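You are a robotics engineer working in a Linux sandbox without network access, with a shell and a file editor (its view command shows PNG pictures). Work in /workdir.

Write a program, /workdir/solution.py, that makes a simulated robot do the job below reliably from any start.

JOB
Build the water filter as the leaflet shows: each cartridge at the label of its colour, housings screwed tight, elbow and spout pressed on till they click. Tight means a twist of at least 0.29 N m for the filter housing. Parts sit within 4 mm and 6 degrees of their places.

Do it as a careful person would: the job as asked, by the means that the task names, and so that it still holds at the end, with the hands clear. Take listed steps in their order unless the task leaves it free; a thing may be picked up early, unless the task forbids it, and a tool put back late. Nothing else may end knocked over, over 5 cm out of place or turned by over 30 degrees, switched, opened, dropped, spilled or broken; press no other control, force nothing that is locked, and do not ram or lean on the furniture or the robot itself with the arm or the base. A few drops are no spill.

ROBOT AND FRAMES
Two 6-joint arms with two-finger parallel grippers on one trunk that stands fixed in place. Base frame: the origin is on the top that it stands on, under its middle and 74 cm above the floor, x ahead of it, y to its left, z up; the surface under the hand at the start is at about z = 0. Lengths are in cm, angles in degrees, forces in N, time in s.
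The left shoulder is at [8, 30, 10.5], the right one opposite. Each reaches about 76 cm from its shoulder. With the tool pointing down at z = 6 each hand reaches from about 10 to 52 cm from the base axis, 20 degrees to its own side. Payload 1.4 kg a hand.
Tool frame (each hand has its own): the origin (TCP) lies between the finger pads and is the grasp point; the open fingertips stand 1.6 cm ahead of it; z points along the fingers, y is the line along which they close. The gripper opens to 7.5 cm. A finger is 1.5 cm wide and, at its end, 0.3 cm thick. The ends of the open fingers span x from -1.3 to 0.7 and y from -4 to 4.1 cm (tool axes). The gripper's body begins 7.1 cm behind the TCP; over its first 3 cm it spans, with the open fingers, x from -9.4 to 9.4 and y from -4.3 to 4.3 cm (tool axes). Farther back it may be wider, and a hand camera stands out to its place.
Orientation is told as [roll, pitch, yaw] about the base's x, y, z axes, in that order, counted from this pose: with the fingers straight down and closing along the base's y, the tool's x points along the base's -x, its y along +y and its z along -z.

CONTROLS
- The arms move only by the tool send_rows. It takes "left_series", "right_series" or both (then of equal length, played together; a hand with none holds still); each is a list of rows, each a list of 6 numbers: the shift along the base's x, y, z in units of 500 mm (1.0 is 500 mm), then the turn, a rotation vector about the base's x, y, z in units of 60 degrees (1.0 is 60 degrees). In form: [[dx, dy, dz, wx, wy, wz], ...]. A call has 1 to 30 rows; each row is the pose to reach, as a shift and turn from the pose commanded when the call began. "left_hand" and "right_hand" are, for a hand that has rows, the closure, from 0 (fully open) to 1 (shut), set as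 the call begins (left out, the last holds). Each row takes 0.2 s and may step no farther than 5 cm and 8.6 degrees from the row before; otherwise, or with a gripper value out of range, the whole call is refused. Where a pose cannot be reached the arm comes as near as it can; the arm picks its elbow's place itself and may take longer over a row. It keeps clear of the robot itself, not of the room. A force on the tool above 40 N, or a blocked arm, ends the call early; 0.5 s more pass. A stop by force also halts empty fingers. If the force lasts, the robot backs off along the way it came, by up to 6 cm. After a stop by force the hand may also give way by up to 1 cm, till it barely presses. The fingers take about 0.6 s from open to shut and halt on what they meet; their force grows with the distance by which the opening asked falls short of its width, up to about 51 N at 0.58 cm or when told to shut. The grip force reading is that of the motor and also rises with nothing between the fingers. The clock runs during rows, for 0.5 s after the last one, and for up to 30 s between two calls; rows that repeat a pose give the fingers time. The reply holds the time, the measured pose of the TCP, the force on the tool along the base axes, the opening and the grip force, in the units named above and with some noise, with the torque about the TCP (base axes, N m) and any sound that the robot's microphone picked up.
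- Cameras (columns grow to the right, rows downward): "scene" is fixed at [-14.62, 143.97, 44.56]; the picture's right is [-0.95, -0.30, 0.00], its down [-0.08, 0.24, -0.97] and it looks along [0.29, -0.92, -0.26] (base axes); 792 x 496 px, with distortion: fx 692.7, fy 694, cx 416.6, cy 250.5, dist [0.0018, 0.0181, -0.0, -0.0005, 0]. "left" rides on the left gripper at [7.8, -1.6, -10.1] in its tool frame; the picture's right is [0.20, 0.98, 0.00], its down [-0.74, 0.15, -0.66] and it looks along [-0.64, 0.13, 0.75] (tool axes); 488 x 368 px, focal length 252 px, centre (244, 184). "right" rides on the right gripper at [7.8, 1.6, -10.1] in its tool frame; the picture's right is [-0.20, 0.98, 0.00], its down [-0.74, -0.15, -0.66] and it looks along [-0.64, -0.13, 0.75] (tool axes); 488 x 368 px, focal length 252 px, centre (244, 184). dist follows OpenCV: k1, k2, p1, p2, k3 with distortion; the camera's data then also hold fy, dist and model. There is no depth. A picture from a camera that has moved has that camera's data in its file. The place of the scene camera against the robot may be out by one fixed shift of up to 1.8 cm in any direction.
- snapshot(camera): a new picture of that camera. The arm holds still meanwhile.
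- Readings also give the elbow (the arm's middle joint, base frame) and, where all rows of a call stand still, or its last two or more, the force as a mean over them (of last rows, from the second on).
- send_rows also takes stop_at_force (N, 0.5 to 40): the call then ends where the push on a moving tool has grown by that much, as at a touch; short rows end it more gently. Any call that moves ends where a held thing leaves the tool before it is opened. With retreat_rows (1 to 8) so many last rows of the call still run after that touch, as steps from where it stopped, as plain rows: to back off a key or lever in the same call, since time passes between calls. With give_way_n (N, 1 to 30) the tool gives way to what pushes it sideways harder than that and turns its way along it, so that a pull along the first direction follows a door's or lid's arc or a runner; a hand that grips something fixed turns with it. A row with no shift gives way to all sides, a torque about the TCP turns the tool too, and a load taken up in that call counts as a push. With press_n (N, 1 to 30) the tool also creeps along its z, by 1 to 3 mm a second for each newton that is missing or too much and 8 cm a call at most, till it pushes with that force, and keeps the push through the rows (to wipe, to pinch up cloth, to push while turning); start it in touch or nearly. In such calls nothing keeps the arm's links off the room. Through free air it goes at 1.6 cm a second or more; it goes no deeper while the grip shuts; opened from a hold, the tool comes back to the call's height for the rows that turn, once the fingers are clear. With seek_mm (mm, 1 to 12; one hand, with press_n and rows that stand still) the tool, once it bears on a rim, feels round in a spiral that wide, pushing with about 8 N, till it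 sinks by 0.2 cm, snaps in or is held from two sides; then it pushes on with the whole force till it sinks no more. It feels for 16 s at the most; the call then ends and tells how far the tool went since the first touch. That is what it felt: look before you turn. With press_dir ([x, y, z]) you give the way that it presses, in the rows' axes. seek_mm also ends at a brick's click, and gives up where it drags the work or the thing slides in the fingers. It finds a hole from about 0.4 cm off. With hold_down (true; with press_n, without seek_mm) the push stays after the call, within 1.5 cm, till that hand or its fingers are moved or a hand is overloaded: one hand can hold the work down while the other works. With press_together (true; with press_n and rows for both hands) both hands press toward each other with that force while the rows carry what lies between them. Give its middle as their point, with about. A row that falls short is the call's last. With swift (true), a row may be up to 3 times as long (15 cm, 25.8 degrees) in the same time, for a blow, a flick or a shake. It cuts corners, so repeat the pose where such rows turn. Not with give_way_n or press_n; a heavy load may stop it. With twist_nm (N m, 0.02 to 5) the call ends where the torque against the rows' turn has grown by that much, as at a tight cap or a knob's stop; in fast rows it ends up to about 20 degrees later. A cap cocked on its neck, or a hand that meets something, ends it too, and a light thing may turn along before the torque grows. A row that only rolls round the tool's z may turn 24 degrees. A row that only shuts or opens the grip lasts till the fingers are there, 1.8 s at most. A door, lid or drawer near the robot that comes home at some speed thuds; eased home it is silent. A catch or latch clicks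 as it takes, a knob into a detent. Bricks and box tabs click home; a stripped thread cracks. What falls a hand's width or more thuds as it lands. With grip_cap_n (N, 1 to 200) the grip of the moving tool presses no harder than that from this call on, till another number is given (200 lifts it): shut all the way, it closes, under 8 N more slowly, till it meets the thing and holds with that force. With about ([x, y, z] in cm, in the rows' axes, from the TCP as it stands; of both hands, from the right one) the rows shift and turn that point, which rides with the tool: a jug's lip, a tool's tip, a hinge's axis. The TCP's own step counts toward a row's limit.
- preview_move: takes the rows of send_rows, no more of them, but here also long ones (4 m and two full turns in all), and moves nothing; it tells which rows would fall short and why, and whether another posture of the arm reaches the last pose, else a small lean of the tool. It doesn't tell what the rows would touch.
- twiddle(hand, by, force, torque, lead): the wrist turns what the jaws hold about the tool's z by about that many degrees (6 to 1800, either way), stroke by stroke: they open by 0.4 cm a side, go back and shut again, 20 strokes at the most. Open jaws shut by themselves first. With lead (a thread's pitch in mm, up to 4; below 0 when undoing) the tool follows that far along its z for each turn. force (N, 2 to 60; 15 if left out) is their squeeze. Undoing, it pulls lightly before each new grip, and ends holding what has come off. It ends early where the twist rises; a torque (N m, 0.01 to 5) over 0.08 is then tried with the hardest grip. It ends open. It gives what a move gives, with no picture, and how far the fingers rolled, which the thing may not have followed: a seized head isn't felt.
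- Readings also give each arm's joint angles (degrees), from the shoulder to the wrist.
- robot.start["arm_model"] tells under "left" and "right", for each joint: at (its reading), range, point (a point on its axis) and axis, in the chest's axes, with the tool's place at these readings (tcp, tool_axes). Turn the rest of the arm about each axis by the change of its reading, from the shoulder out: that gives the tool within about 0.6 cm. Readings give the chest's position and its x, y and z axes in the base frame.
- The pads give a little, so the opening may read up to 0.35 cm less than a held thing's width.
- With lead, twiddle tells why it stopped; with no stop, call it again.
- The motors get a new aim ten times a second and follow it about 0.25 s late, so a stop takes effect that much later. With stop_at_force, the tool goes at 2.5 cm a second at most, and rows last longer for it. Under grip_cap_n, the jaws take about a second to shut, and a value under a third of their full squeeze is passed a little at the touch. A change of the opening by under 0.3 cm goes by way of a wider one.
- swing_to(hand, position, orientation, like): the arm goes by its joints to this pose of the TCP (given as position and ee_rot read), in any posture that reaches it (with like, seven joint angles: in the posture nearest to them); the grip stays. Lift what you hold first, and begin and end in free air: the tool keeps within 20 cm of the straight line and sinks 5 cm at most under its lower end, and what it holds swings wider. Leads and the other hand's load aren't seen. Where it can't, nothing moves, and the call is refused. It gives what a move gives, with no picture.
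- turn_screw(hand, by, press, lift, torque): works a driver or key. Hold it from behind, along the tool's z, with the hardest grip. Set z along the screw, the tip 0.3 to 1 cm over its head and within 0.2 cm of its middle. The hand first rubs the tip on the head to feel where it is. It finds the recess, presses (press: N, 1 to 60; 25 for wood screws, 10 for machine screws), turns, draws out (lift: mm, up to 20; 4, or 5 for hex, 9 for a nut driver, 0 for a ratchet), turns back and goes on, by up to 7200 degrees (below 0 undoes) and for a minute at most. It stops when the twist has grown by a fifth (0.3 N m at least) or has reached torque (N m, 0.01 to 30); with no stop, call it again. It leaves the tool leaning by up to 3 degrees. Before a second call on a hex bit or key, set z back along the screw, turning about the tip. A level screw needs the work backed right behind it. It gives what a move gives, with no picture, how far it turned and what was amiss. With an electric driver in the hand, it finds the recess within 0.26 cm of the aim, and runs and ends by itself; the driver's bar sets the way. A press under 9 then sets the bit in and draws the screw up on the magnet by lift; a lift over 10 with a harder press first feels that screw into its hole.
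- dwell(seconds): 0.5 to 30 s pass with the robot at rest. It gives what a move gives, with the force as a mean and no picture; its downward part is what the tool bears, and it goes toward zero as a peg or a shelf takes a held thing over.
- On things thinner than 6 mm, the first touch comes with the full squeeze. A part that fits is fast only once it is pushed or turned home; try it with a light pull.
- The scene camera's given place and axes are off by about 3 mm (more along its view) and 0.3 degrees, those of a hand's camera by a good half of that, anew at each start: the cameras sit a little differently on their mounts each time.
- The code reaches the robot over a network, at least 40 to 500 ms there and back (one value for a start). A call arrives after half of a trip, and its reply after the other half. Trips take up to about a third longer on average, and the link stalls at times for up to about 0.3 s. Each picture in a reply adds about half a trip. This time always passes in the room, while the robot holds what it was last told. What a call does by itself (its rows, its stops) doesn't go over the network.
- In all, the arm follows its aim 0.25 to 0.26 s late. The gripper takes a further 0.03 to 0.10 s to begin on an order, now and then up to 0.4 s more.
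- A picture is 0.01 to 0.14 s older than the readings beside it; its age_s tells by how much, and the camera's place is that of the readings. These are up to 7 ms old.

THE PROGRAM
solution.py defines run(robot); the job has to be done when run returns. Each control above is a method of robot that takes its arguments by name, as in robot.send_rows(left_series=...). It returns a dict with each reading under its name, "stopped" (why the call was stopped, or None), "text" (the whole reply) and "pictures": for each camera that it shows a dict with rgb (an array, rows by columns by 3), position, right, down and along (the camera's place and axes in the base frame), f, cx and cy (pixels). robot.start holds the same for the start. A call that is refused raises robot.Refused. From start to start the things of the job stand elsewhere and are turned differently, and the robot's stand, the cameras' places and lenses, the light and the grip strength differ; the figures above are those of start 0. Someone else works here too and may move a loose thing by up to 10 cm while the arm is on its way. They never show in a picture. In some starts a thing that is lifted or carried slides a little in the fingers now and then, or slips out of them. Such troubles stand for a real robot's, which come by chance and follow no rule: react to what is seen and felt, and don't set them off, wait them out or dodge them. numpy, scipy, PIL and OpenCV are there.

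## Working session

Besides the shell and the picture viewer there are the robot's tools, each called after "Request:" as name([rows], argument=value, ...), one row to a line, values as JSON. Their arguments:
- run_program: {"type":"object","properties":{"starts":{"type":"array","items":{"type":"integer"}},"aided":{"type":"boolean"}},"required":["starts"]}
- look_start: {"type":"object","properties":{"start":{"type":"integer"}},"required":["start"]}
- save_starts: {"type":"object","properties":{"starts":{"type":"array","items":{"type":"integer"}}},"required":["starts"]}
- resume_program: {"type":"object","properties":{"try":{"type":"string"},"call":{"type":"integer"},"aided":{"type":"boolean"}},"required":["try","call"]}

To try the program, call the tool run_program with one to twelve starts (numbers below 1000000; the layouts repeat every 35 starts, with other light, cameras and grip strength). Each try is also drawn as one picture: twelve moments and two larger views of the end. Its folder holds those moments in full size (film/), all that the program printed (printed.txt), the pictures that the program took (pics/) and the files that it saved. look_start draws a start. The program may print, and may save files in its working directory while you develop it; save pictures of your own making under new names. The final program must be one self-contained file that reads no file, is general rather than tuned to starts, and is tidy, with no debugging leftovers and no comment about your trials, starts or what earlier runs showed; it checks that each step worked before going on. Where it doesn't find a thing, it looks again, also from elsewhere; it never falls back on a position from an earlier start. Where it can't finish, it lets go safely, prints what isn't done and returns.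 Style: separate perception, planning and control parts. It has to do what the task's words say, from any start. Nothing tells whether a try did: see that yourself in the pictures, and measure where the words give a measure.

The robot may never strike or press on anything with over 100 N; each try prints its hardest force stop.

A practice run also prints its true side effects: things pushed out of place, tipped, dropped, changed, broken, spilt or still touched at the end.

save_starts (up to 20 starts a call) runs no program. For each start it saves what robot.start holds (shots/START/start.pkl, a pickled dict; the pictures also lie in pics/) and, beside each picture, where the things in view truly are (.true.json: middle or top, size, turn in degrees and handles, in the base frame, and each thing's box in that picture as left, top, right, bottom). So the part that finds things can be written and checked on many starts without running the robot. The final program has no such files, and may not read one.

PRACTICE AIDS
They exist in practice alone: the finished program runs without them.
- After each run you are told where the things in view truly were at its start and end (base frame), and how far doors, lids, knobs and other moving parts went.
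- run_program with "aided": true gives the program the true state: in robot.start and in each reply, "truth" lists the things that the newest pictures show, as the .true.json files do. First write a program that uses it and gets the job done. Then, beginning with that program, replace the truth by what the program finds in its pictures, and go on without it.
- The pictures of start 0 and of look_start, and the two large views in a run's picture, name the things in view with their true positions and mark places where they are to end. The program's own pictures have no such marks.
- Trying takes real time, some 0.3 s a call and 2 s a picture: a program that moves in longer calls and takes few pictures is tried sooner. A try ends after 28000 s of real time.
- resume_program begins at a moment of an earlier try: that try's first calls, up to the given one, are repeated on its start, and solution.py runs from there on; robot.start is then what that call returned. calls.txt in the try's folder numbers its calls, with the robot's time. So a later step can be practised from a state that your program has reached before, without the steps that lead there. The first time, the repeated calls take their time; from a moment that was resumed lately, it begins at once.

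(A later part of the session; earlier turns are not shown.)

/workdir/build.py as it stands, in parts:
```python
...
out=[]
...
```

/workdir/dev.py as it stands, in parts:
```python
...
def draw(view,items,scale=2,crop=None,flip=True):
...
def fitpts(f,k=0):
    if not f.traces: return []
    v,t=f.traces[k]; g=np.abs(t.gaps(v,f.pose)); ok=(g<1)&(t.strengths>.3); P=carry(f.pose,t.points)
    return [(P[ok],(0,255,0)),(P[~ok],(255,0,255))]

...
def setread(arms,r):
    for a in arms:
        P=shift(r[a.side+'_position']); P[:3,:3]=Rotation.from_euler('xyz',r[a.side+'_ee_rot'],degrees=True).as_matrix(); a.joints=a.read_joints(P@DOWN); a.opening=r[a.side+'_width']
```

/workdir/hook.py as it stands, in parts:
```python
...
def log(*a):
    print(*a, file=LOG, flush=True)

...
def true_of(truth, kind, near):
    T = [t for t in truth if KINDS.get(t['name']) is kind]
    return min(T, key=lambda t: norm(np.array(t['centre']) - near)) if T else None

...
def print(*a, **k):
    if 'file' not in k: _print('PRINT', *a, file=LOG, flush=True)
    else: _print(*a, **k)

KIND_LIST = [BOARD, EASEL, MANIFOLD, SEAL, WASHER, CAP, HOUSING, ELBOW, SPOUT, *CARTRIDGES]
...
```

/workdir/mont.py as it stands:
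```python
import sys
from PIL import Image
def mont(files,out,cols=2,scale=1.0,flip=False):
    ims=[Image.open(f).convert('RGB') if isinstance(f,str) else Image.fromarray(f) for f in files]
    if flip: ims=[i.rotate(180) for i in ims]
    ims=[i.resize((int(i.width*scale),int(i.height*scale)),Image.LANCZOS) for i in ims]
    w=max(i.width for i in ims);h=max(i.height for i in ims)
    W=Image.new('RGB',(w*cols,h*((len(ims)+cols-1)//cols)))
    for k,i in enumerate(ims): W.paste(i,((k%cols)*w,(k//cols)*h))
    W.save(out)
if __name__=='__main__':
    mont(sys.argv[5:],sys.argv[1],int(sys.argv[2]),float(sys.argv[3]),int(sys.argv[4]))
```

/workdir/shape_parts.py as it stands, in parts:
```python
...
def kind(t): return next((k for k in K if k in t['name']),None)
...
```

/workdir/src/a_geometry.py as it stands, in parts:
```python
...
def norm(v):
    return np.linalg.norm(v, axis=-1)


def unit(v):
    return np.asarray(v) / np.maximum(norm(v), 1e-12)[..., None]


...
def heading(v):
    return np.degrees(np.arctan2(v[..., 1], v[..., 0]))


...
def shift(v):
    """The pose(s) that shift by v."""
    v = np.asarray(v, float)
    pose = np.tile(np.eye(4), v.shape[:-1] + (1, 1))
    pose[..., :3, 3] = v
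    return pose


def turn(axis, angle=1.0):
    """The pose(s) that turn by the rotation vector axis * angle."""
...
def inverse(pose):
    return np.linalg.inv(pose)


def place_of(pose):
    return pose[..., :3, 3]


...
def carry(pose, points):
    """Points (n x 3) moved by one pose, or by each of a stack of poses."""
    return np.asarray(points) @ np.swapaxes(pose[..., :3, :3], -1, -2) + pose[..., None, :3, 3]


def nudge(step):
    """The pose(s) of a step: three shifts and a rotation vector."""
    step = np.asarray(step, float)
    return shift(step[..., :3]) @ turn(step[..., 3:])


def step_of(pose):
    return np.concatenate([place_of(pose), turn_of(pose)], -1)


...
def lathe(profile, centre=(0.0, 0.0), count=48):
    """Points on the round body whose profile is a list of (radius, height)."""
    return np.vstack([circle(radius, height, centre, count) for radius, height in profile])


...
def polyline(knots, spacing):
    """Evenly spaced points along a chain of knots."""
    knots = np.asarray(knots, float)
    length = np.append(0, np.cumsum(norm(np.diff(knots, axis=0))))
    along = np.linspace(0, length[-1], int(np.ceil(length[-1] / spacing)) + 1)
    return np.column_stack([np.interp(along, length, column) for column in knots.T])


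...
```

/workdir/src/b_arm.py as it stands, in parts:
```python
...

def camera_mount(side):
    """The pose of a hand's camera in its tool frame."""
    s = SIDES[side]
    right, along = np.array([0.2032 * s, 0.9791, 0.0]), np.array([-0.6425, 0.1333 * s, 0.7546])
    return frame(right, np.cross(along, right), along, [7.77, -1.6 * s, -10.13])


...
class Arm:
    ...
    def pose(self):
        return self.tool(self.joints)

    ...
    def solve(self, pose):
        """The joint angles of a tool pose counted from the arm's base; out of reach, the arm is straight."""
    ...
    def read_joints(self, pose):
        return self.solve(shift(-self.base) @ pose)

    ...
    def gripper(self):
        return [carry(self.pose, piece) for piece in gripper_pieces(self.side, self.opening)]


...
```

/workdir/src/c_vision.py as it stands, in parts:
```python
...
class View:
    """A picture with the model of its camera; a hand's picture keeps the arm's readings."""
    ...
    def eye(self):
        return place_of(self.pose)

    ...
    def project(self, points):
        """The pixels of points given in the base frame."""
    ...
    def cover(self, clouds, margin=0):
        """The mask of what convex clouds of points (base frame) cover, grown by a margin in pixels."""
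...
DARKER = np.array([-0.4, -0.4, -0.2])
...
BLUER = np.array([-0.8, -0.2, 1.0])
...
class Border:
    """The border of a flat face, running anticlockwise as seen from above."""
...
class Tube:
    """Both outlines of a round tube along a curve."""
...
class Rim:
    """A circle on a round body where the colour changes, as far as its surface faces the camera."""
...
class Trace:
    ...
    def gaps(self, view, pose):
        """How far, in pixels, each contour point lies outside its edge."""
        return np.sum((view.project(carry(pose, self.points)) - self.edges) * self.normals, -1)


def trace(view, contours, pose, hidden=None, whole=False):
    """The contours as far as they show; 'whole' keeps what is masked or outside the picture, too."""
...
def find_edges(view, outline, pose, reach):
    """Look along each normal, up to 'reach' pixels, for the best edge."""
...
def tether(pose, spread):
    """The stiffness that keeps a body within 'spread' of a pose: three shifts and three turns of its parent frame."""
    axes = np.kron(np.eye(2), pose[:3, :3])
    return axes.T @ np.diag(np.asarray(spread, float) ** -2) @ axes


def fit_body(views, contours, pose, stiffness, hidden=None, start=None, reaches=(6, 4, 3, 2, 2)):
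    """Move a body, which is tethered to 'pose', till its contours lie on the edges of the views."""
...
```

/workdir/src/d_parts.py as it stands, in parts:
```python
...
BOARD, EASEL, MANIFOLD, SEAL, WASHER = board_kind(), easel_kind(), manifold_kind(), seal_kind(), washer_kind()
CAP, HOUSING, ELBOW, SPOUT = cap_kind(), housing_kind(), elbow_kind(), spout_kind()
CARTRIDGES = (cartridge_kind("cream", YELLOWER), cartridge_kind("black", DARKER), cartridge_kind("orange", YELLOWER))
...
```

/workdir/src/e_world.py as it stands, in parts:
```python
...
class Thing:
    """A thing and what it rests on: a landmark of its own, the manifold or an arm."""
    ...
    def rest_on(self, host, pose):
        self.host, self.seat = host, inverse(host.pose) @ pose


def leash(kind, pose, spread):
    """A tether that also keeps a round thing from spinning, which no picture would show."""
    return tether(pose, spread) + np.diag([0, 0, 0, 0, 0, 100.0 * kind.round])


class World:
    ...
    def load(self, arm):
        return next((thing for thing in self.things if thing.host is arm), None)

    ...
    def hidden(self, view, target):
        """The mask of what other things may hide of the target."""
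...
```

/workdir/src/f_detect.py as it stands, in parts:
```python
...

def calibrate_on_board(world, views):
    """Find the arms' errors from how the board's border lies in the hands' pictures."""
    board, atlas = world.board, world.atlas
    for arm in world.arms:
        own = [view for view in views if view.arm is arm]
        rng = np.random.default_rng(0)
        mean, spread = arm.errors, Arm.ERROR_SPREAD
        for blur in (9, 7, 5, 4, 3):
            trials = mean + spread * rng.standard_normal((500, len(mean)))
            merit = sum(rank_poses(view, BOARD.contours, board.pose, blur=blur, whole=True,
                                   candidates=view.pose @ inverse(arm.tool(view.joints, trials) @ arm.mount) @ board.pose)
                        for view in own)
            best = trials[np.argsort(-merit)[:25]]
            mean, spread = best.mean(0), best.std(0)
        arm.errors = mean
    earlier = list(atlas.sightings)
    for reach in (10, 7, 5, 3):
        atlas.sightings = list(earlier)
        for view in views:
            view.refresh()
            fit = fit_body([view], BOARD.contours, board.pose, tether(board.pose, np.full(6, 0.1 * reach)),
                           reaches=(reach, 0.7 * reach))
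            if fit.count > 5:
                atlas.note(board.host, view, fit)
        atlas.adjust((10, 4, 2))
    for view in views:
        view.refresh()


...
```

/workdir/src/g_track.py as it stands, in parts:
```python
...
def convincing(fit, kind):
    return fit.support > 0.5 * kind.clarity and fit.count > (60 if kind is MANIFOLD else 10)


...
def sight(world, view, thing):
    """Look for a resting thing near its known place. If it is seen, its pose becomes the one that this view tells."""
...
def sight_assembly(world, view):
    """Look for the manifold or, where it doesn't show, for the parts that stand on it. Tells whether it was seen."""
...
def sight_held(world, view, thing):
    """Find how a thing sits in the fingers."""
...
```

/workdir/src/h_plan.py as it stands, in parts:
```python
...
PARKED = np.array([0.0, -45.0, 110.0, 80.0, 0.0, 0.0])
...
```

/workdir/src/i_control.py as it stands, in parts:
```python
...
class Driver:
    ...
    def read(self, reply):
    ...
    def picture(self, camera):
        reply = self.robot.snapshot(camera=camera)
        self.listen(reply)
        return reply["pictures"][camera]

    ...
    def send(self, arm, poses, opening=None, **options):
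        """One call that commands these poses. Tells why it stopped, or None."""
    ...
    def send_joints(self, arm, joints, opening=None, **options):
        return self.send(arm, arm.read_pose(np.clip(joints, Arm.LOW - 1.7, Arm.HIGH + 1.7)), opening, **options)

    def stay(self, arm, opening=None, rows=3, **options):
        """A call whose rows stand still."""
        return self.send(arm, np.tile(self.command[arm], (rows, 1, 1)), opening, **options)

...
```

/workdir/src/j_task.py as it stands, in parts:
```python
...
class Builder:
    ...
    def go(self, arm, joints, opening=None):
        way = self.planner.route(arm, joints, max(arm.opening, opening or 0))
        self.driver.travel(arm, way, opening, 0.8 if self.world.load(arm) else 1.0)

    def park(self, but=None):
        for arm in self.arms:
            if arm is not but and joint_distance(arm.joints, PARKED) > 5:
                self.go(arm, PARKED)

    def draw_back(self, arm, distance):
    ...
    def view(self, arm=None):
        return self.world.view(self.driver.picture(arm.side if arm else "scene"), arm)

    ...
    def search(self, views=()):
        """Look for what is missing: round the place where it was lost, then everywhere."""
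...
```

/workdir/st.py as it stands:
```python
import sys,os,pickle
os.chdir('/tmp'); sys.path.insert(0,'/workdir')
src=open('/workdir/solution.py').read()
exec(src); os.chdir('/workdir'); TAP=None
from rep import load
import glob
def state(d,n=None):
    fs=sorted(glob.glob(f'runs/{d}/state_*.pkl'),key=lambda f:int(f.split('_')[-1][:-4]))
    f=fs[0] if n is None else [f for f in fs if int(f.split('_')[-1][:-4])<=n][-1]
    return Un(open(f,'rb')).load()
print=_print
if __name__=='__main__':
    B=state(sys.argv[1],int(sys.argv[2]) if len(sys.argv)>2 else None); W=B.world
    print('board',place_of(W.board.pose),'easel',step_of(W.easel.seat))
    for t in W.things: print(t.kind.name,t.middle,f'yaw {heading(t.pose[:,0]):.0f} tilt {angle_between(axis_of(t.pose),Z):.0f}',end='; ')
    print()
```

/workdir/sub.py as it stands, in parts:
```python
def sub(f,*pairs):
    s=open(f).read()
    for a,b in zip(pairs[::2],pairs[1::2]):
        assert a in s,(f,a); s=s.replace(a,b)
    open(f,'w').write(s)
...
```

```bash
cd /workdir && sed -n 76,172p src/b_arm.py; sed -n 1,22p src/a_geometry.py; grep -n "^def \|^class " src/a_geometry.py | cut -d: -f2 | tr '\n' ' '; cat sub.py truthlib.py
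```

```text
    def solve(self, pose):
        """The joint angles of a tool pose counted from the arm's base; out of reach, the arm is straight."""
        wrist = carry(pose, [-self.LINKS[5]])[..., 0, :]
        yaw = heading(wrist)
        hand = turn(Z, -yaw) @ pose
        pitch = np.arctan2(hand[..., 0, 2], hand[..., 2, 2]) % (2 * np.pi)
        lean, roll = np.arcsin(np.clip(hand[..., 1, 2], -1, 1)), np.arctan2(hand[..., 1, 0], hand[..., 1, 1])
        out = norm(wrist[..., :2]) - self.LINKS[0, 0] - self.LINKS[3, 2] * np.sin(pitch)
        up = wrist[..., 2] - self.LINKS[3, 2] * np.cos(pitch)
        upper, fore = norm(self.LINKS[1:3])
        cosine = (out ** 2 + up ** 2 - upper ** 2 - fore ** 2) / (2 * upper * fore)
        bend = np.arccos(np.clip(cosine, -1, 1))
        shoulder = np.arctan2(out, up) - np.arctan2(fore * np.sin(bend), upper + fore * np.cos(bend))
        elbow = bend - np.arctan2(self.LINKS[2, 0], self.LINKS[2, 2])
        return np.stack([yaw, *np.degrees([shoulder, elbow, pitch - shoulder - elbow, lean, roll])], -1)

    def read_pose(self, joints):
        """The tool's pose as the motors tell it."""
        return shift(self.base) @ self.chain(joints)[-1]

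    def read_joints(self, pose):
        return self.solve(shift(-self.base) @ pose)

    @staticmethod
    def joint_errors(joints, errors):
        pitches = np.radians(np.cumsum(joints[..., 1:4], -1) - [0, 14, 0])
        moments = np.sin(pitches) * [7.5, 4.5, 1.3]
        sag = np.cumsum(moments[..., ::-1], -1)[..., ::-1] * errors[..., 12:15]
        return errors[..., 6:12] + sag @ np.eye(6)[1:4]

    def frames(self, joints, errors=None):
        """Where the links truly are at these readings."""
        errors = self.errors if errors is None else errors
        stand = shift(self.base) @ nudge(errors[..., :6])
        frames = [stand @ link for link in self.chain(joints + self.joint_errors(joints, errors))]
        return frames[:-1] + [frames[-1] @ nudge(errors[..., 15:])]

    def tool(self, joints, errors=None):
        """Where the tool truly is at these readings."""
        return self.frames(joints, errors)[-1]

    def reach(self, pose):
        """The readings at which the tool truly has this pose."""
        stand = shift(self.base) @ nudge(self.errors[:6])
        true = self.solve(inverse(stand) @ pose @ inverse(nudge(self.errors[15:])))
        joints = true
        for _ in range(3):
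            joints = true - self.joint_errors(joints, self.errors)
        return joints

    def limits(self, joints):
        """The least and greatest readings near a posture; the joints' true angles have to be in range, too."""
        ahead = self.read_joints(self.tool(joints)) - joints
        return self.LOW + np.maximum(0, -ahead - 1.5), self.HIGH - np.maximum(0, ahead - 1.5)

    def within(self, joints, beyond=0.0):
        """The posture with each joint brought into its range, or to so far beyond it."""
        low, high = self.limits(joints)
        return np.clip(joints, low - beyond, high + beyond)

    def slack(self, joints):
        """How far the joints are from their nearest limit, and the wrist from the shoulder's upright axis."""
        low, high = self.limits(joints)
        pitches = np.radians(np.cumsum(joints[..., 1:4], -1))
        out = self.LINKS[0, 0] + np.sin(pitches) @ self.LINKS[1:4, 2] + np.cos(pitches) @ self.LINKS[1:4, 0]
        return np.minimum(np.minimum(joints - low, high - joints).min(-1), 3 * (out - 5.5))

    def balls(self, joints, hand):
        """The centres and radii of balls that fill the arm from its elbow on, and of those of the hand (tool frame)."""
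        frames = self.frames(joints)
        rows = [(link, polyline([start, end], 0.8 * radius), radius) for link, start, end, radius in self.limbs[1:]]
        rows.append((5, hand[:, :3], hand[:, 3]))
        return (np.concatenate([carry(frames[link], centres) for link, centres, _ in rows], -2),
                np.concatenate([np.broadcast_to(radius, len(centres)) for _, centres, radius in rows]))

    def solids(self, joints):
        """The arm without its gripper."""
        frames = self.frames(joints)
        solids = []
        for link, start, end, radius in self.limbs:
            extra = 0.7 * radius * unit(np.subtract(end, start))
            solids.append(rod(start - extra, end + extra, radius).moved(frames[link]))
        return solids

    def gripper(self):
        return [carry(self.pose, piece) for piece in gripper_pieces(self.side, self.opening)]


def stand_solids(arms):
    """What never moves of the robot: the camera mast and the arms' feet."""
    solids = [post(5.3, 0, 4), post(4.5, 0, 10), rod([0, 0, 8], [-16.5, 0, 56], 2.8)]
    for arm in arms:
        foot = shift(arm.base * [1, 1, 0])
        solids += [block([-3.7, -10, 0], [3.7, 10, 0.3]).moved(foot), post(4.6, 0, 8).moved(foot),
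                   post(5.6, 7, 15).moved(foot)]
    return solids
import itertools
from collections import Counter
from dataclasses import dataclass, field
from functools import cached_property

import cv2
import numpy as np
from scipy.sparse.csgraph import dijkstra
from scipy.spatial.transform import Rotation

# ======================================================================================
# Geometry. Lengths are in cm and angles in degrees; a pose is a 4 x 4 matrix.
# ======================================================================================

X, Y, Z = np.eye(3)


def norm(v):
    return np.linalg.norm(v, axis=-1)


def unit(v):
def norm(v) def unit(v) def wrap(angle) def heading(v) def angle_between(a, b) def leading(flags) def shift(v) def turn(axis, angle=1.0) def frame(x_axis, y_axis, z_axis, origin) def inverse(pose) def place_of(pose) def axis_of(pose) def lying(pose) def turn_of(pose) def carry(pose, points) def nudge(step) def step_of(pose) def about(point, pose) def swing(a, b) def blend(start, goal, fractions) def circle(radius, height, centre=(0.0, 0.0), count=48) def lathe(profile, centre=(0.0, 0.0), count=48) def grid(*ranges) def rounded_rectangle(half_x, half_y, radius, height) def polyline(knots, spacing) class Solid def block(low, high, radius=0.0) def rod(start, end, radius) def post(radius, low, high, x=0.0) def sub(f,*pairs):
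    s=open(f).read()
    for a,b in zip(pairs[::2],pairs[1::2]):
        assert a in s,(f,a); s=s.replace(a,b)
    open(f,'w').write(s)
def cut(f,a,b,new):
    s=open(f).read(); i=s.index(a); j=s.index(b,i+1) if b else len(s)
    open(f,'w').write(s[:i]+new+s[j:])
KINDS={'filter manifold':MANIFOLD,'housing seal':SEAL,'cartridge washer':WASHER,'centring cap':CAP,'filter housing':HOUSING,'inlet elbow':ELBOW,'swan-neck spout':SPOUT,**{f'{c} filter cartridge':k for c,k in zip(('cream','black','orange'),CARTRIDGES)}}
def true_pose(t,board,k90=-1):
    k=KINDS[t['name']]; c=np.array(t['centre'],float); R=turn(Z,t['yaw'])
    if t['tilt']>60: R=R@turn(Z,90*k90)@turn(Y,90)
    elif t['tilt']:
        d=c-board; out=X*np.sign(d[0]) if abs(abs(d[0])-15.5)<abs(abs(d[1])-41) else Y*np.sign(d[1])
        R=turn(np.cross(Z,out),t['tilt'])@R
    return shift(c)@R@shift([.59*(k is ELBOW),2.05*(k is SPOUT),-.2 if k is MANIFOLD else -k.height/2])
```

```bash
cd /workdir && cp -r src src_v2 && python - <<'E'
from sub import *
sub('src/b_arm.py','''

def camera_mount(side):''','''# A finger's outline as its camera sees it, with y counted from its pad: down the inner edge and up the outer one.
FINGER_OUTLINE = np.array([[-4.43, 0, -4.5], [-3.54, 0, -2.5], [-1.59, 0, 0.3], [-0.5, 0, 1.48], [0.56, 0, 1.48],
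                           [0.56, 0.24, 1.48], [0.75, 0.31, 0.3], [0.75, 0.5, -0.8], [0.75, 0.68, -1.6],
                           [0.75, 2.11, -5.0]])


def camera_mount(side):''')
sub('src/f_detect.py','''def calibrate_on_board(''','''def calibrate_mount(view):
    """Find how a hand's camera sits on its mount from where it shows the open fingers."""
    arm = view.arm
    outline = polyline(FINGER_OUTLINE, 0.3) + Y * arm.opening / 2
    fingers = [Border(carry(inverse(arm.mount), (outline * [1, way, 1])[::-way]), DARKER) for way in (-1, 1)]
    fit = fit_body([view], fingers, view.pose, tether(np.eye(4), [0.15, 0.15, 0.25, 0.17, 0.17, 0.17]),
                   reaches=(14, 10, 7, 4, 3, 2))
    if fit.support > 0.5:
        arm.mount = arm.mount @ inverse(fit.pose) @ view.pose


def calibrate_on_board(''')
sub('src/j_task.py','''            self.go(arm, PARKED)
            self.driver.stay(arm, 0.3)''','''            calibrate_mount(View(self.driver.picture(arm.side), arm))
            self.go(arm, PARKED)
            self.driver.stay(arm, 0.3)''')
sub('src/i_control.py','''        """A call whose rows stand still."""
        return self.send(arm, np.tile(self.command[arm], (rows, 1, 1)), opening, **options)''','''        """Keep the arm where it is. Most of the lead that overcame its friction is taken back, or it would creep."""
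        joints = arm.read_joints(self.command[arm]) - 0.6 * self.lag[arm]
        self.lag[arm] *= 0.4
        return self.send_joints(arm, [joints] * rows, opening, **options)''')
sub('src/g_track.py','''    return fit.support > 0.5 * kind.clarity and fit.count > (60 if kind is MANIFOLD else 10)''',
'''    return fit.support > 0.5 * kind.clarity and fit.count > (60 if kind is MANIFOLD and fit.support < 0.8 else 10)''')
E
python build.py truthlib.py hook.py; cat > ev.py <<'E'
"""offline check of held-part vs reference accuracy"""
exec(open('st.py').read().split("if __name__")[0])
import re,copy
from dev import setread
refit=_refit
def pic(r):
    p=dict(list(r['pictures'].values())[0]); p['rgb']=cv2.imdecode(p['rgb'],1); return p
def episodes(d):
    ep=None
    for l in open(f'runs/{d}/log.txt'):
        m=re.match(r'#(\d+)',l)
        if m: c=int(m[1])
        if l.startswith('MOVE'):
            ep=dict(kind=re.split(' left| right',l)[0][5:],n0=c,pics=[],held=False,tilt=re.search(r'tilt (\S+)',l)[1],place=l.split('] ')[-1].strip(),side='left' if ' left' in l else 'right')
        elif ep and "hand': 1.0" in l: ep['held']=True
        elif ep and ep['held'] and ' snap ' in l: ep['pics'].append(c)
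        elif ep and 'rel before' in l: yield ep; ep=None
def unmasked(view):
    v=copy.copy(view); a=view.arm; P=a.gripper()
    keep=P[:2]+((P[2:5] if a.side=='left' else P[5:]) if a.opening<3.4 else [])
    v.blocked=view.cover(keep,2); return v
if __name__=='__main__':
  rng=np.random.default_rng(0); out={}
  for d in [['014_start3','012_start3','012_start9'],['014_start9','014_start19']][int(sys.argv[1])]:
    R=load('runs/'+d)
    for ep in episodes(d):
        if ep['kind'] in('elbow','spout'): continue
        B=state(d,ep['n0']); W=B.world; k=next(k for k in KIND_LIST if k.name==ep['kind']); a=next(a for a in W.arms if a.side==ep['side'])
        step=next(s for s in W.steps if s.kind is k and s.place==ep['place']); ths=None; res=[]
        for c in ep['pics'][1:]:
            r=R[c][2]; setread(W.arms,r); v=W.view(pic(r),a)
            sight_assembly(W,v); tm=true_of(r['truth'],MANIFOLD,Z) or true_of(R[0][2]['truth'],MANIFOLD,Z); t=true_of(r['truth'],k,place_of(a.pose))
            if not t or norm(t['centre']-place_of(a.pose))>6: continue
            em=place_of(W.manifold.pose@shift([0,0,.2]))-tm['centre']
            if not ths:
                p0=shift(t['centre']+em+rng.normal(0,.1,3)-Z*k.height/2)@turn(Z,heading(a.pose[:,1])-90); ths=[Thing(k,a,inverse(a.pose)@p0) for _ in range(2)]
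            o=[]
            for th,vv in zip(ths,(v,unmasked(v))):
                f=sight_held(W,vv,th); o+= [*(turn(Z,-heading(-a.pose[:,0]))[:3,:3]@(th.middle-t['centre']-em)),f.support if f else 0]
                if k is CAP:
                    cart=next(s.part for s in W.steps if s.kind in CARTRIDGES and s.place==step.place); W.things.append(th)
                    g=refit(W,v,cart,cart.pose,leash(cart.kind,cart.pose,[.3,.3,.2,1,1,1]),[]); W.things.pop(); tc=true_of(r['truth'],cart.kind,Z)
                    ec=place_of(g.pose@shift(8*Z))-tc['centre']-4*Z if tc else np.nan*Z
                    o+=[*(turn(Z,-heading(-a.pose[:,0]))[:3,:3]@(th.middle-t['centre']-ec)),g.count]
            res=o
        if res: out.setdefault(k.name,[]).append(res)
        if k is CAP: print(d[-8:],ep['tilt'],np.array(res))
  for k,L in out.items(): print(k[:6],len(L),'mean',np.nanmean(L,0),'\n       rms',np.sqrt(np.nanmean(np.square(L),0)))
E
./par ev.py 60
```

```text
Traceback (most recent call last):
  File "/workdir/ev.py", line 31, in <module>
    r=R[c][2]; setread(W.arms,r); v=W.view(pic(r),a)
               ~~~~~~~^^^^^^^^^^
  File "/workdir/dev.py", line 28, in setread
    P=shift(r[a.side+'_position']); P[:3,:3]=Rotation.from_euler('xyz',r[a.side+'_ee_rot'],degrees=True).as_matrix(); a.joints=a.read_joints(P@DOWN); a.opening=r[a.side+'_width']
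            ~^^^^^^^^^^^^^^^^^^^^
KeyError: 'left_position'
Traceback (most recent call last):
  File "/workdir/ev.py", line 31, in <module>
    r=R[c][2]; setread(W.arms,r); v=W.view(pic(r),a)
               ~~~~~~~^^^^^^^^^^
  File "/workdir/dev.py", line 28, in setread
    P=shift(r[a.side+'_position']); P[:3,:3]=Rotation.from_euler('xyz',r[a.side+'_ee_rot'],degrees=True).as_matrix(); a.joints=a.read_joints(P@DOWN); a.opening=r[a.side+'_width']
            ~^^^^^^^^^^^^^^^^^^^^
KeyError: 'left_position'
```

```bash
cd /workdir && python - <<'E'
from sub import *
sub('ev.py',"setread(W.arms,r); v","setread(W.arms,reading(R,c)); v","def episodes","def reading(R,c): return next(R[i][2] for i in range(c,-1,-1) if 'left_position' in R[i][2])\ndef episodes")
E
./par ev.py 60
```

```text
4_start3 9 [ 0.01  0.01  0.01  0.95  0.07 -0.01 -0.08 63.23  0.01  0.02  0.01  0.91  0.07 -0.   -0.07 63.51]
4_start3 27 [ 0.04  0.07  0.01  0.97  0.25  0.07 -0.07 91.58  0.04  0.07  0.    0.95  0.25  0.07 -0.07 91.57]
4_start3 45 [ 0.07 -0.04 -0.12  0.76 -0.01 -0.04  0.12 67.32  0.04 -0.04 -0.11  0.74 -0.04 -0.03  0.13 67.32]
4_start3 45 [ 0.19 -0.1  -0.15  0.77  0.05 -0.09  0.1  67.47  0.06 -0.08 -0.12  0.71 -0.08 -0.07  0.14 67.47]
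Traceback (most recent call last):
  File "/workdir/ev.py", line 33, in <module>
    sight_assembly(W,v); tm=true_of(r['truth'],MANIFOLD,Z) or true_of(R[0][2]['truth'],MANIFOLD,Z); t=true_of(r['truth'],k,place_of(a.pose))
    ~~~~~~~~~~~~~~^^^^^
  File "<string>", line 1191, in sight_assembly
  File "<string>", line 1182, in sight
  File "<string>", line 711, in adjust
AttributeError: 'Arm' object has no attribute 'home'
4_start9 18 [-0.01 -0.03 -0.08  0.95  0.09 -0.02 -0.16 75.69 -0.   -0.02 -0.09  0.91  0.1  -0.01 -0.16 75.69]
4_start9 27 [ 0.12 -0.07 -0.02  0.97  0.15  0.02 -0.03 88.1   0.09 -0.06 -0.01  0.88  0.12  0.02 -0.01 88.1 ]
4_start9 45 [ 0.18  0.12 -0.02  0.96  0.38  0.05  0.01 75.73  0.17  0.13 -0.02  0.95  0.37  0.06  0.01 75.73]
_start19 18 [-0.04 -0.01 -0.01  0.96  0.14  0.   -0.11 76.23 -0.06 -0.01  0.01  0.93  0.12  0.   -0.1  76.23]
_start19 27 [ 0.08 -0.02 -0.05  0.89  0.03  0.07  0.11 91.53  0.12 -0.03 -0.08  0.83  0.07  0.06  0.08 91.53]
_start19 27 [-0.04 -0.08 -0.09  0.9   0.15 -0.08 -0.06 86.84 -0.07 -0.07 -0.07  0.82  0.11 -0.06 -0.04 85.82]
seal 6 mean [-0.07 -0.02  0.08  0.93 -0.04 -0.01  0.04  0.92] 
       rms [0.07 0.03 0.08 0.93 0.05 0.03 0.05 0.92]
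washer 6 mean [-0.02  0.    0.01  0.96 -0.   -0.   -0.    0.95] 
       rms [0.06 0.05 0.07 0.96 0.05 0.05 0.07 0.95]
cream  2 mean [ 0.09  0.   -0.16  0.62  0.1   0.03 -0.17  0.61] 
       rms [0.09 0.01 0.16 0.62 0.1  0.03 0.17 0.61]
black  2 mean [ 0.1   0.04 -0.11  0.7   0.08  0.04 -0.1   0.72] 
       rms [0.1  0.05 0.12 0.7  0.08 0.06 0.11 0.72]
orange 2 mean [ 0.14  0.09 -0.16  0.71  0.13  0.1  -0.16  0.72] 
       rms [0.14 0.09 0.17 0.71 0.14 0.1  0.17 0.72]
cap 6 mean [ 0.05 -0.01 -0.05  0.94  0.15  0.01 -0.04 82.35  0.04 -0.01 -0.04  0.89  0.15  0.01 -0.04 82.18] 
       rms [ 0.1   0.07  0.06  0.94  0.19  0.05  0.09 82.62  0.1   0.07  0.06  0.89  0.18  0.05  0.09 82.44]
housin 6 mean [-0.24 -0.06  0.06  0.44 -0.23 -0.06  0.05  0.41] 
       rms [0.26 0.08 0.09 0.49 0.25 0.08 0.08 0.46]
```

```bash
cd /workdir && cat > q.py <<'E'
exec(open('ev.py').read().split("if __name__=='__main__':")[0])
def model(dr,dz,dzl):
    ribs, deep_blue = (lathe([(2.8, 8.7+dz), (2.8, 10.6+dz)]),), 0.4 * BLUER
    return [Tube(polyline([1.6 * Z, 8.6 * Z], 0.35), 2.82, None, 0.4),
                Rim(2.76+dr, dzl, (1, -1), (1, 0), deep_blue), Rim(2.76+dr, 1.38+dzl, (0, 1), (1, 0), deep_blue),
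                Rim(2.73+dr, 8.72+dz, (0, -1), (1, 0), deep_blue), Rim(2.75+dr, 10.57+dz, (0, 1), (1, 0), deep_blue),
                Rim(2.81, -0.1+dzl, (-1, -1), (-1, 0), BLUER, 0.4, ribs), Rim(2.87, 1.33+dzl, (1, 1), (-1, 0), BLUER, 0.5, ribs),
                Rim(2.8, 10.6+dz, (1, 1), (-1, 1), BLUER, 0.3, (lathe([(2.5, 8.7), (2.5, 10.3+dz)]),))]
M=[(0,0,0),(.05,.15,0),(.1,.15,0),(.1,.2,.1),(.06,.2,.15),(.12,.25,.15)]
out={'held':[],'sits':[],'floor':[]}
for d in [['014_start3'],['014_start9','014_start19']][int(sys.argv[1])]:
    R=load('runs/'+d)
    for ep in episodes(d):
        if ep['kind']!='housing': continue
        B=state(d,ep['n0']); W=B.world; a=next(a for a in W.arms if a.side==ep['side'])
        for c in [c for c in range(ep['n0'],ep['pics'][-1]+14) if R[c][0]=='snapshot']:
            r=R[c][2]; setread(W.arms,reading(R,c)); a=next(a for a in W.arms if a.side==R[c][1]['camera']); v=W.view(pic(r),a); t=true_of(r['truth'],HOUSING,place_of(a.pose)); tm=true_of(r['truth'],MANIFOLD,Z)
            if not t or not tm: continue
            W.things=[x for x in W.things if x.kind is not HOUSING or x.host is W.manifold and norm(x.middle-t['centre'])>3]
            held=c in ep['pics']; th=Thing(HOUSING,a if held else W.manifold); th.rest_on(th.host,shift(t['centre']-Z*5.7)); W.things.append(th)
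            f=sight(W,v,W.manifold)
            if f and f.count>50 and (held or c>ep['pics'][-1]):
                em=place_of(W.manifold.pose@shift([0,0,.2]))-tm['centre']; o=[]
                for m in M:
                    p=shift(t['centre']+em-Z*5.7); g=fit_body([unmasked(v) if held else v],model(*m),p,leash(HOUSING,p,[.4,.4,.4,2,2,1]),[W.hidden(v,th)])
                    o.append([*(turn(Z,-heading(-a.pose[:,0]))[:3,:3]@(carry(g.pose,[Z*z])[0]-t['centre']-em-Z*(z-5.7))) ,g.support] if (z:=5.7) else 0)
                out['held' if held else 'sits'].append(o)
            W.things.remove(th)
for k in('held','sits'): print(k,len(out[k])); print(np.hstack([M,np.mean(out[k],0),np.std(out[k],0)[:,:3]]))
E
./par q.py 60
```

```text
held 4
[[ 0.    0.    0.   -0.06 -0.05 -0.01  0.31  0.08  0.04  0.1 ]
 [ 0.05  0.15  0.   -0.02 -0.06 -0.1   0.31  0.12  0.03  0.14]
 [ 0.1   0.15  0.    0.03 -0.06 -0.13  0.3   0.12  0.04  0.14]
 [ 0.1   0.2   0.1   0.01 -0.06 -0.09  0.3   0.11  0.04  0.16]
 [ 0.06  0.2   0.15 -0.02 -0.05 -0.09  0.31  0.11  0.03  0.16]
 [ 0.12  0.25  0.15  0.05 -0.06 -0.15  0.3   0.14  0.04  0.18]]
sits 4
[[ 0.    0.    0.   -0.13 -0.02  0.3   0.59  0.02  0.02  0.15]
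 [ 0.05  0.15  0.   -0.03 -0.    0.14  0.57  0.03  0.02  0.13]
 [ 0.1   0.15  0.    0.04  0.    0.12  0.55  0.03  0.01  0.11]
 [ 0.1   0.2   0.1   0.02  0.    0.09  0.55  0.02  0.01  0.1 ]
 [ 0.06  0.2   0.15 -0.05 -0.01  0.11  0.57  0.03  0.01  0.12]
 [ 0.12  0.25  0.15  0.03  0.01  0.04  0.54  0.03  0.01  0.06]]
held 6
[[ 0.    0.    0.   -0.16 -0.04  0.06  0.33  0.19  0.02  0.16]
 [ 0.05  0.15  0.   -0.04 -0.05  0.02  0.32  0.19  0.02  0.12]
 [ 0.1   0.15  0.    0.   -0.04 -0.    0.31  0.22  0.03  0.13]
 [ 0.1   0.2   0.1  -0.01 -0.04 -0.05  0.31  0.22  0.02  0.13]
 [ 0.06  0.2   0.15 -0.06 -0.04 -0.03  0.32  0.22  0.02  0.13]
 [ 0.12  0.25  0.15  0.02 -0.04 -0.05  0.31  0.19  0.03  0.13]]
sits 7
[[ 0.    0.    0.   -0.05 -0.    0.11  0.59  0.06  0.02  0.15]
 [ 0.05  0.15  0.    0.05  0.   -0.05  0.56  0.09  0.04  0.19]
 [ 0.1   0.15  0.    0.11  0.   -0.05  0.54  0.1   0.05  0.18]
 [ 0.1   0.2   0.1   0.08  0.   -0.07  0.54  0.11  0.04  0.19]
 [ 0.06  0.2   0.15  0.02 -0.   -0.06  0.56  0.08  0.03  0.18]
 [ 0.12  0.25  0.15  0.09  0.   -0.11  0.54  0.12  0.05  0.19]]
```

```bash
cd /workdir && cat > q.py <<'E'
exec(open('ev.py').read().split("if __name__=='__main__':")[0])
from dev import draw,fitpts,mont
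ims=[]
for d in ['014_start9','014_start19']:
    R=load('runs/'+d)
    for ep in episodes(d):
        if ep['kind']!='housing': continue
        B=state(d,ep['n0']); W=B.world; a=next(a for a in W.arms if a.side==ep['side']); c=ep['pics'][-1]
        r=R[c][2]; setread(W.arms,reading(R,c)); v=W.view(pic(r),a); t=true_of(r['truth'],HOUSING,place_of(a.pose))
        p=shift(t['centre']-Z*5.7); g=fit_body([unmasked(v)],HOUSING.contours,p,leash(HOUSING,p,[.3,.3,.3,2,2,1]))
        print(ep['tilt'],g.support); ims.append(draw(v,fitpts(g),2)[250:,250:750])
mont(ims,'v/a.png',3)
E
python q.py
```

```text
45 0.2814882168463645
35 0.5272719956503593
35 0.6555447008296834
45 0.4680390916203317
45 0.3290491524420857
35 0.4364953242622284
```

View /workdir/v/a.png

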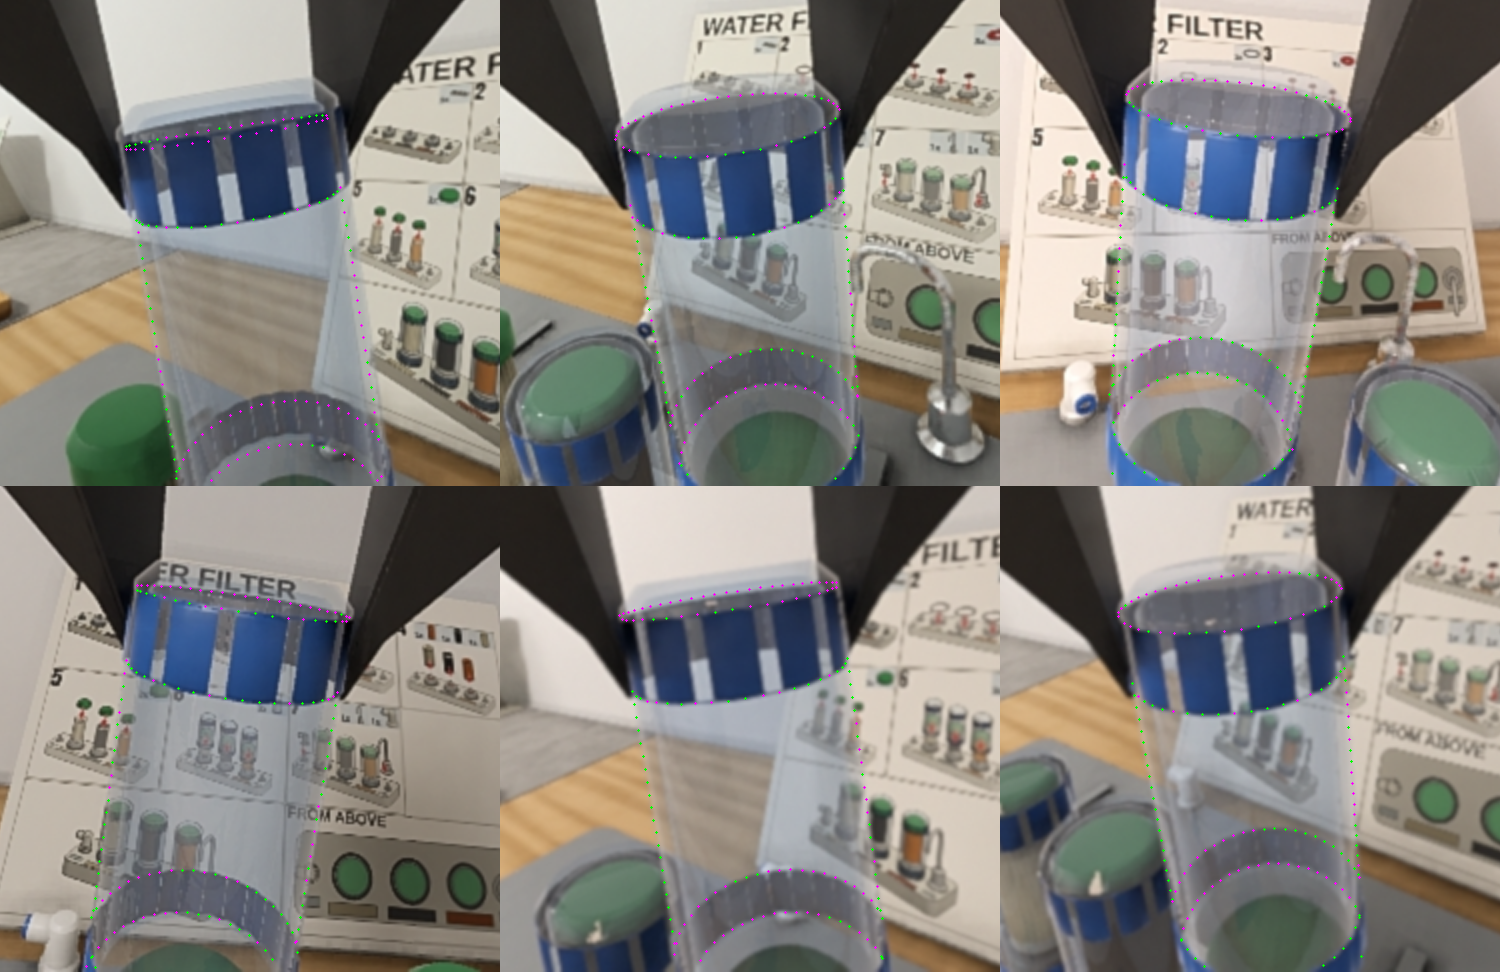

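```bash
cd /workdir && cat > hfit.py <<'E'
exec(open('ev.py').read().split("if __name__=='__main__':")[0])
from dev import draw,fitpts,mont
D=[]
for d in ['014_start3','014_start9','014_start19']:
    R=load('runs/'+d)
    for ep in episodes(d):
        if ep['kind']!='housing': continue
        B=state(d,ep['n0']); W=B.world
        for c in [c for c in range(ep['n0'],ep['pics'][-1]+14) if R[c][0]=='snapshot']:
            r=R[c][2]; setread(W.arms,reading(R,c)); a=next(a for a in W.arms if a.side==R[c][1]['camera']); v=W.view(pic(r),a); t=true_of(r['truth'],HOUSING,place_of(a.pose)); tm=true_of(r['truth'],MANIFOLD,Z)
            if not t or norm(t['centre']-place_of(a.pose))>20: continue
            W.things=[x for x in W.things if x.kind is not HOUSING or x.host is W.manifold and norm(x.middle-t['centre'])>3]
            held=c in ep['pics']; th=Thing(HOUSING,a if held else W.manifold); th.rest_on(th.host,shift(t['centre']-Z*5.7)); W.things.append(th)
            f=tm and sight(W,v,W.manifold); em=place_of(W.manifold.pose@shift([0,0,.2]))-tm['centre'] if f and f.count>50 else None
            D.append(('held' if held else 'sits' if c>ep['pics'][-1] else 'floor',unmasked(v) if held else v,shift(t['centre']-Z*5.7+(0 if em is None else em)),W.hidden(v,th),em is not None,heading(-a.pose[:,0])))
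            W.things.remove(th)
def model(p,cn,cf,ct=None):
    ribs=(lathe([(2.85, 8.8), (2.85, 10.7)]),)
    return [Tube(polyline([1.6 * Z, 8.6 * Z], 0.35), p[0], None, 0.5),
      Rim(p[1], p[2], (1, -1), (1, 0), cn), Rim(p[1], p[3], (0, 1), (1, 0), cn),
      Rim(p[4], p[5], (0, -1), (1, 0), cn), Rim(p[4], p[6], (0, 1), (1, 0), cn),
      Rim(p[7], p[8], (-1, -1), (-1, 0), cf, 0.4, ribs), Rim(p[7], p[9], (1, 1), (-1, 0), cf, 0.5, ribs),
      Rim(p[10], p[11], (1, 1), (-1, 0.3), cf, 0.4)]
def run(p,cn,cf,learn):
  for it in range(5 if learn else 1):
    H=np.eye(12)/.1**2; g=H@(p-P0); out={}
    for tag,v,p0,hid,ref,hd in D:
        K=leash(HOUSING,p0,[.4,.4,.4,2,2,1]); f=fit_body([v],model(p,cn,cf),p0,K,[hid],reaches=(8,6,4,3,2,2))
        e=turn(Z,-hd)[:3,:3]@(carry(f.pose,[5.7*Z])-carry(p0,[5.7*Z]))[0]
        out.setdefault(tag,[]).append([f.support,*(e if ref else e*np.nan)])
        if not learn: continue
        if ref: K=leash(HOUSING,p0,[.08,.08,.08,1,1,1])
        t=trace(v,model(p,cn,cf),f.pose,hid); find_edges(v,t,f.pose,3); gap=t.gaps(v,f.pose); w=t.weights*t.strengths/(1+gap**2)/.64
        idx=np.concatenate([np.full(len(trace(v,[c],f.pose,hid).points),i) for i,c in enumerate(model(p,cn,cf))])
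        rad=unit(t.points*[1,1,0]); dd=lambda dv:(np.sum((v.project(carry(f.pose,t.points+.01*dv))-t.edges)*t.normals,1)-gap)/.01
        dr,dz=dd(rad),dd(Z); Jp=np.array([x*np.isin(idx,i) for x,i in [(dr,[0]),(dr,[1,2]),(dz,[1]),(dz,[2]),(dr,[3,4]),(dz,[3]),(dz,[4]),(dr,[5,6]),(dz,[5]),(dz,[6]),(dr,[7]),(dz,[7])]])
        Jc=np.vstack([(t.gaps(v,f.pose@nudge(.01*np.eye(6)))-gap)/.01,np.ones(len(gap))]); Kc=np.eye(7)/.1; Kc[:6,:6]=K; st=step_of(inverse(p0)@f.pose)
        C=np.linalg.inv((Jc*w)@Jc.T+Kc); Bm=(Jp*w)@Jc.T
        H=H+(Jp*w)@Jp.T-Bm@C@Bm.T; g=g+(Jp*w)@gap-Bm@C@((Jc*w)@gap+Kc@np.append(st,0))
    if learn and it<4: p=p-1.3*np.linalg.solve(H,g)
  print(p); [print('  ',k,len(o),np.nanmean(o,0),np.nanstd(o,0),'min',np.min(o,0)[0].round(2)) for k,o in out.items()]
P0=np.array([2.8,2.8,0,1.35,2.82,8.89,10.73,2.8,0,1.35,2.82,10.73])
for cn,cf in [[(.4*BLUER,BLUER),(.4*BLUER,DARKER)],[(.5*BLUER+.15*DARKER,.7*DARKER+.7*BLUER),(.6*BLUER,.4*DARKER+BLUER)]][int(sys.argv[1])]: run(P0,cn,cf,1)
E
./par hfit.py 60 2>&1 | grep -v Warn
```

```text
[ 2.86  2.78  0.07  1.37  2.79  8.81 10.68  2.86 -0.2   1.33  2.88 10.57]
   floor 24 [0.66 0.06 0.   0.03] [0.1  0.04 0.05 0.06] min 0.42
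   held 45 [ 0.44 -0.1  -0.06 -0.03] [0.15 0.22 0.04 0.19] min 0.19
   sits 19 [ 0.55  0.03 -0.    0.  ] [0.11 0.04 0.02 0.07] min 0.31
[ 2.86  2.78  0.03  1.33  2.79  8.75 10.62  2.75 -0.07  1.41  2.75 10.62]
   floor 24 [ 0.73  0.06 -0.    0.07] [0.07 0.04 0.06 0.05] min 0.55
   held 45 [ 0.62 -0.03 -0.05 -0.12] [0.17 0.2  0.04 0.21] min 0.24
   sits 19 [ 0.68  0.05 -0.    0.01] [0.06 0.03 0.02 0.06] min 0.59
[ 2.87  2.78  0.12  1.3   2.8   8.74 10.62  2.77 -0.11  1.38  2.76 10.61]
   floor 24 [ 0.78  0.07 -0.    0.07] [0.05 0.07 0.06 0.07] min 0.7
   held 45 [ 0.71 -0.03 -0.06 -0.08] [0.19 0.2  0.04 0.2 ] min 0.25
   sits 19 [ 0.74  0.06 -0.    0.01] [0.05 0.03 0.02 0.05] min 0.65
[ 2.86  2.79  0.04  1.32  2.79  8.76 10.63  2.8  -0.14  1.35  2.77 10.6 ]
   floor 24 [0.76 0.07 0.   0.06] [0.07 0.04 0.06 0.04] min 0.6
   held 45 [ 0.65 -0.05 -0.06 -0.1 ] [0.18 0.18 0.04 0.21] min 0.23
   sits 19 [ 0.7   0.06 -0.    0.  ] [0.04 0.03 0.02 0.05] min 0.64
```

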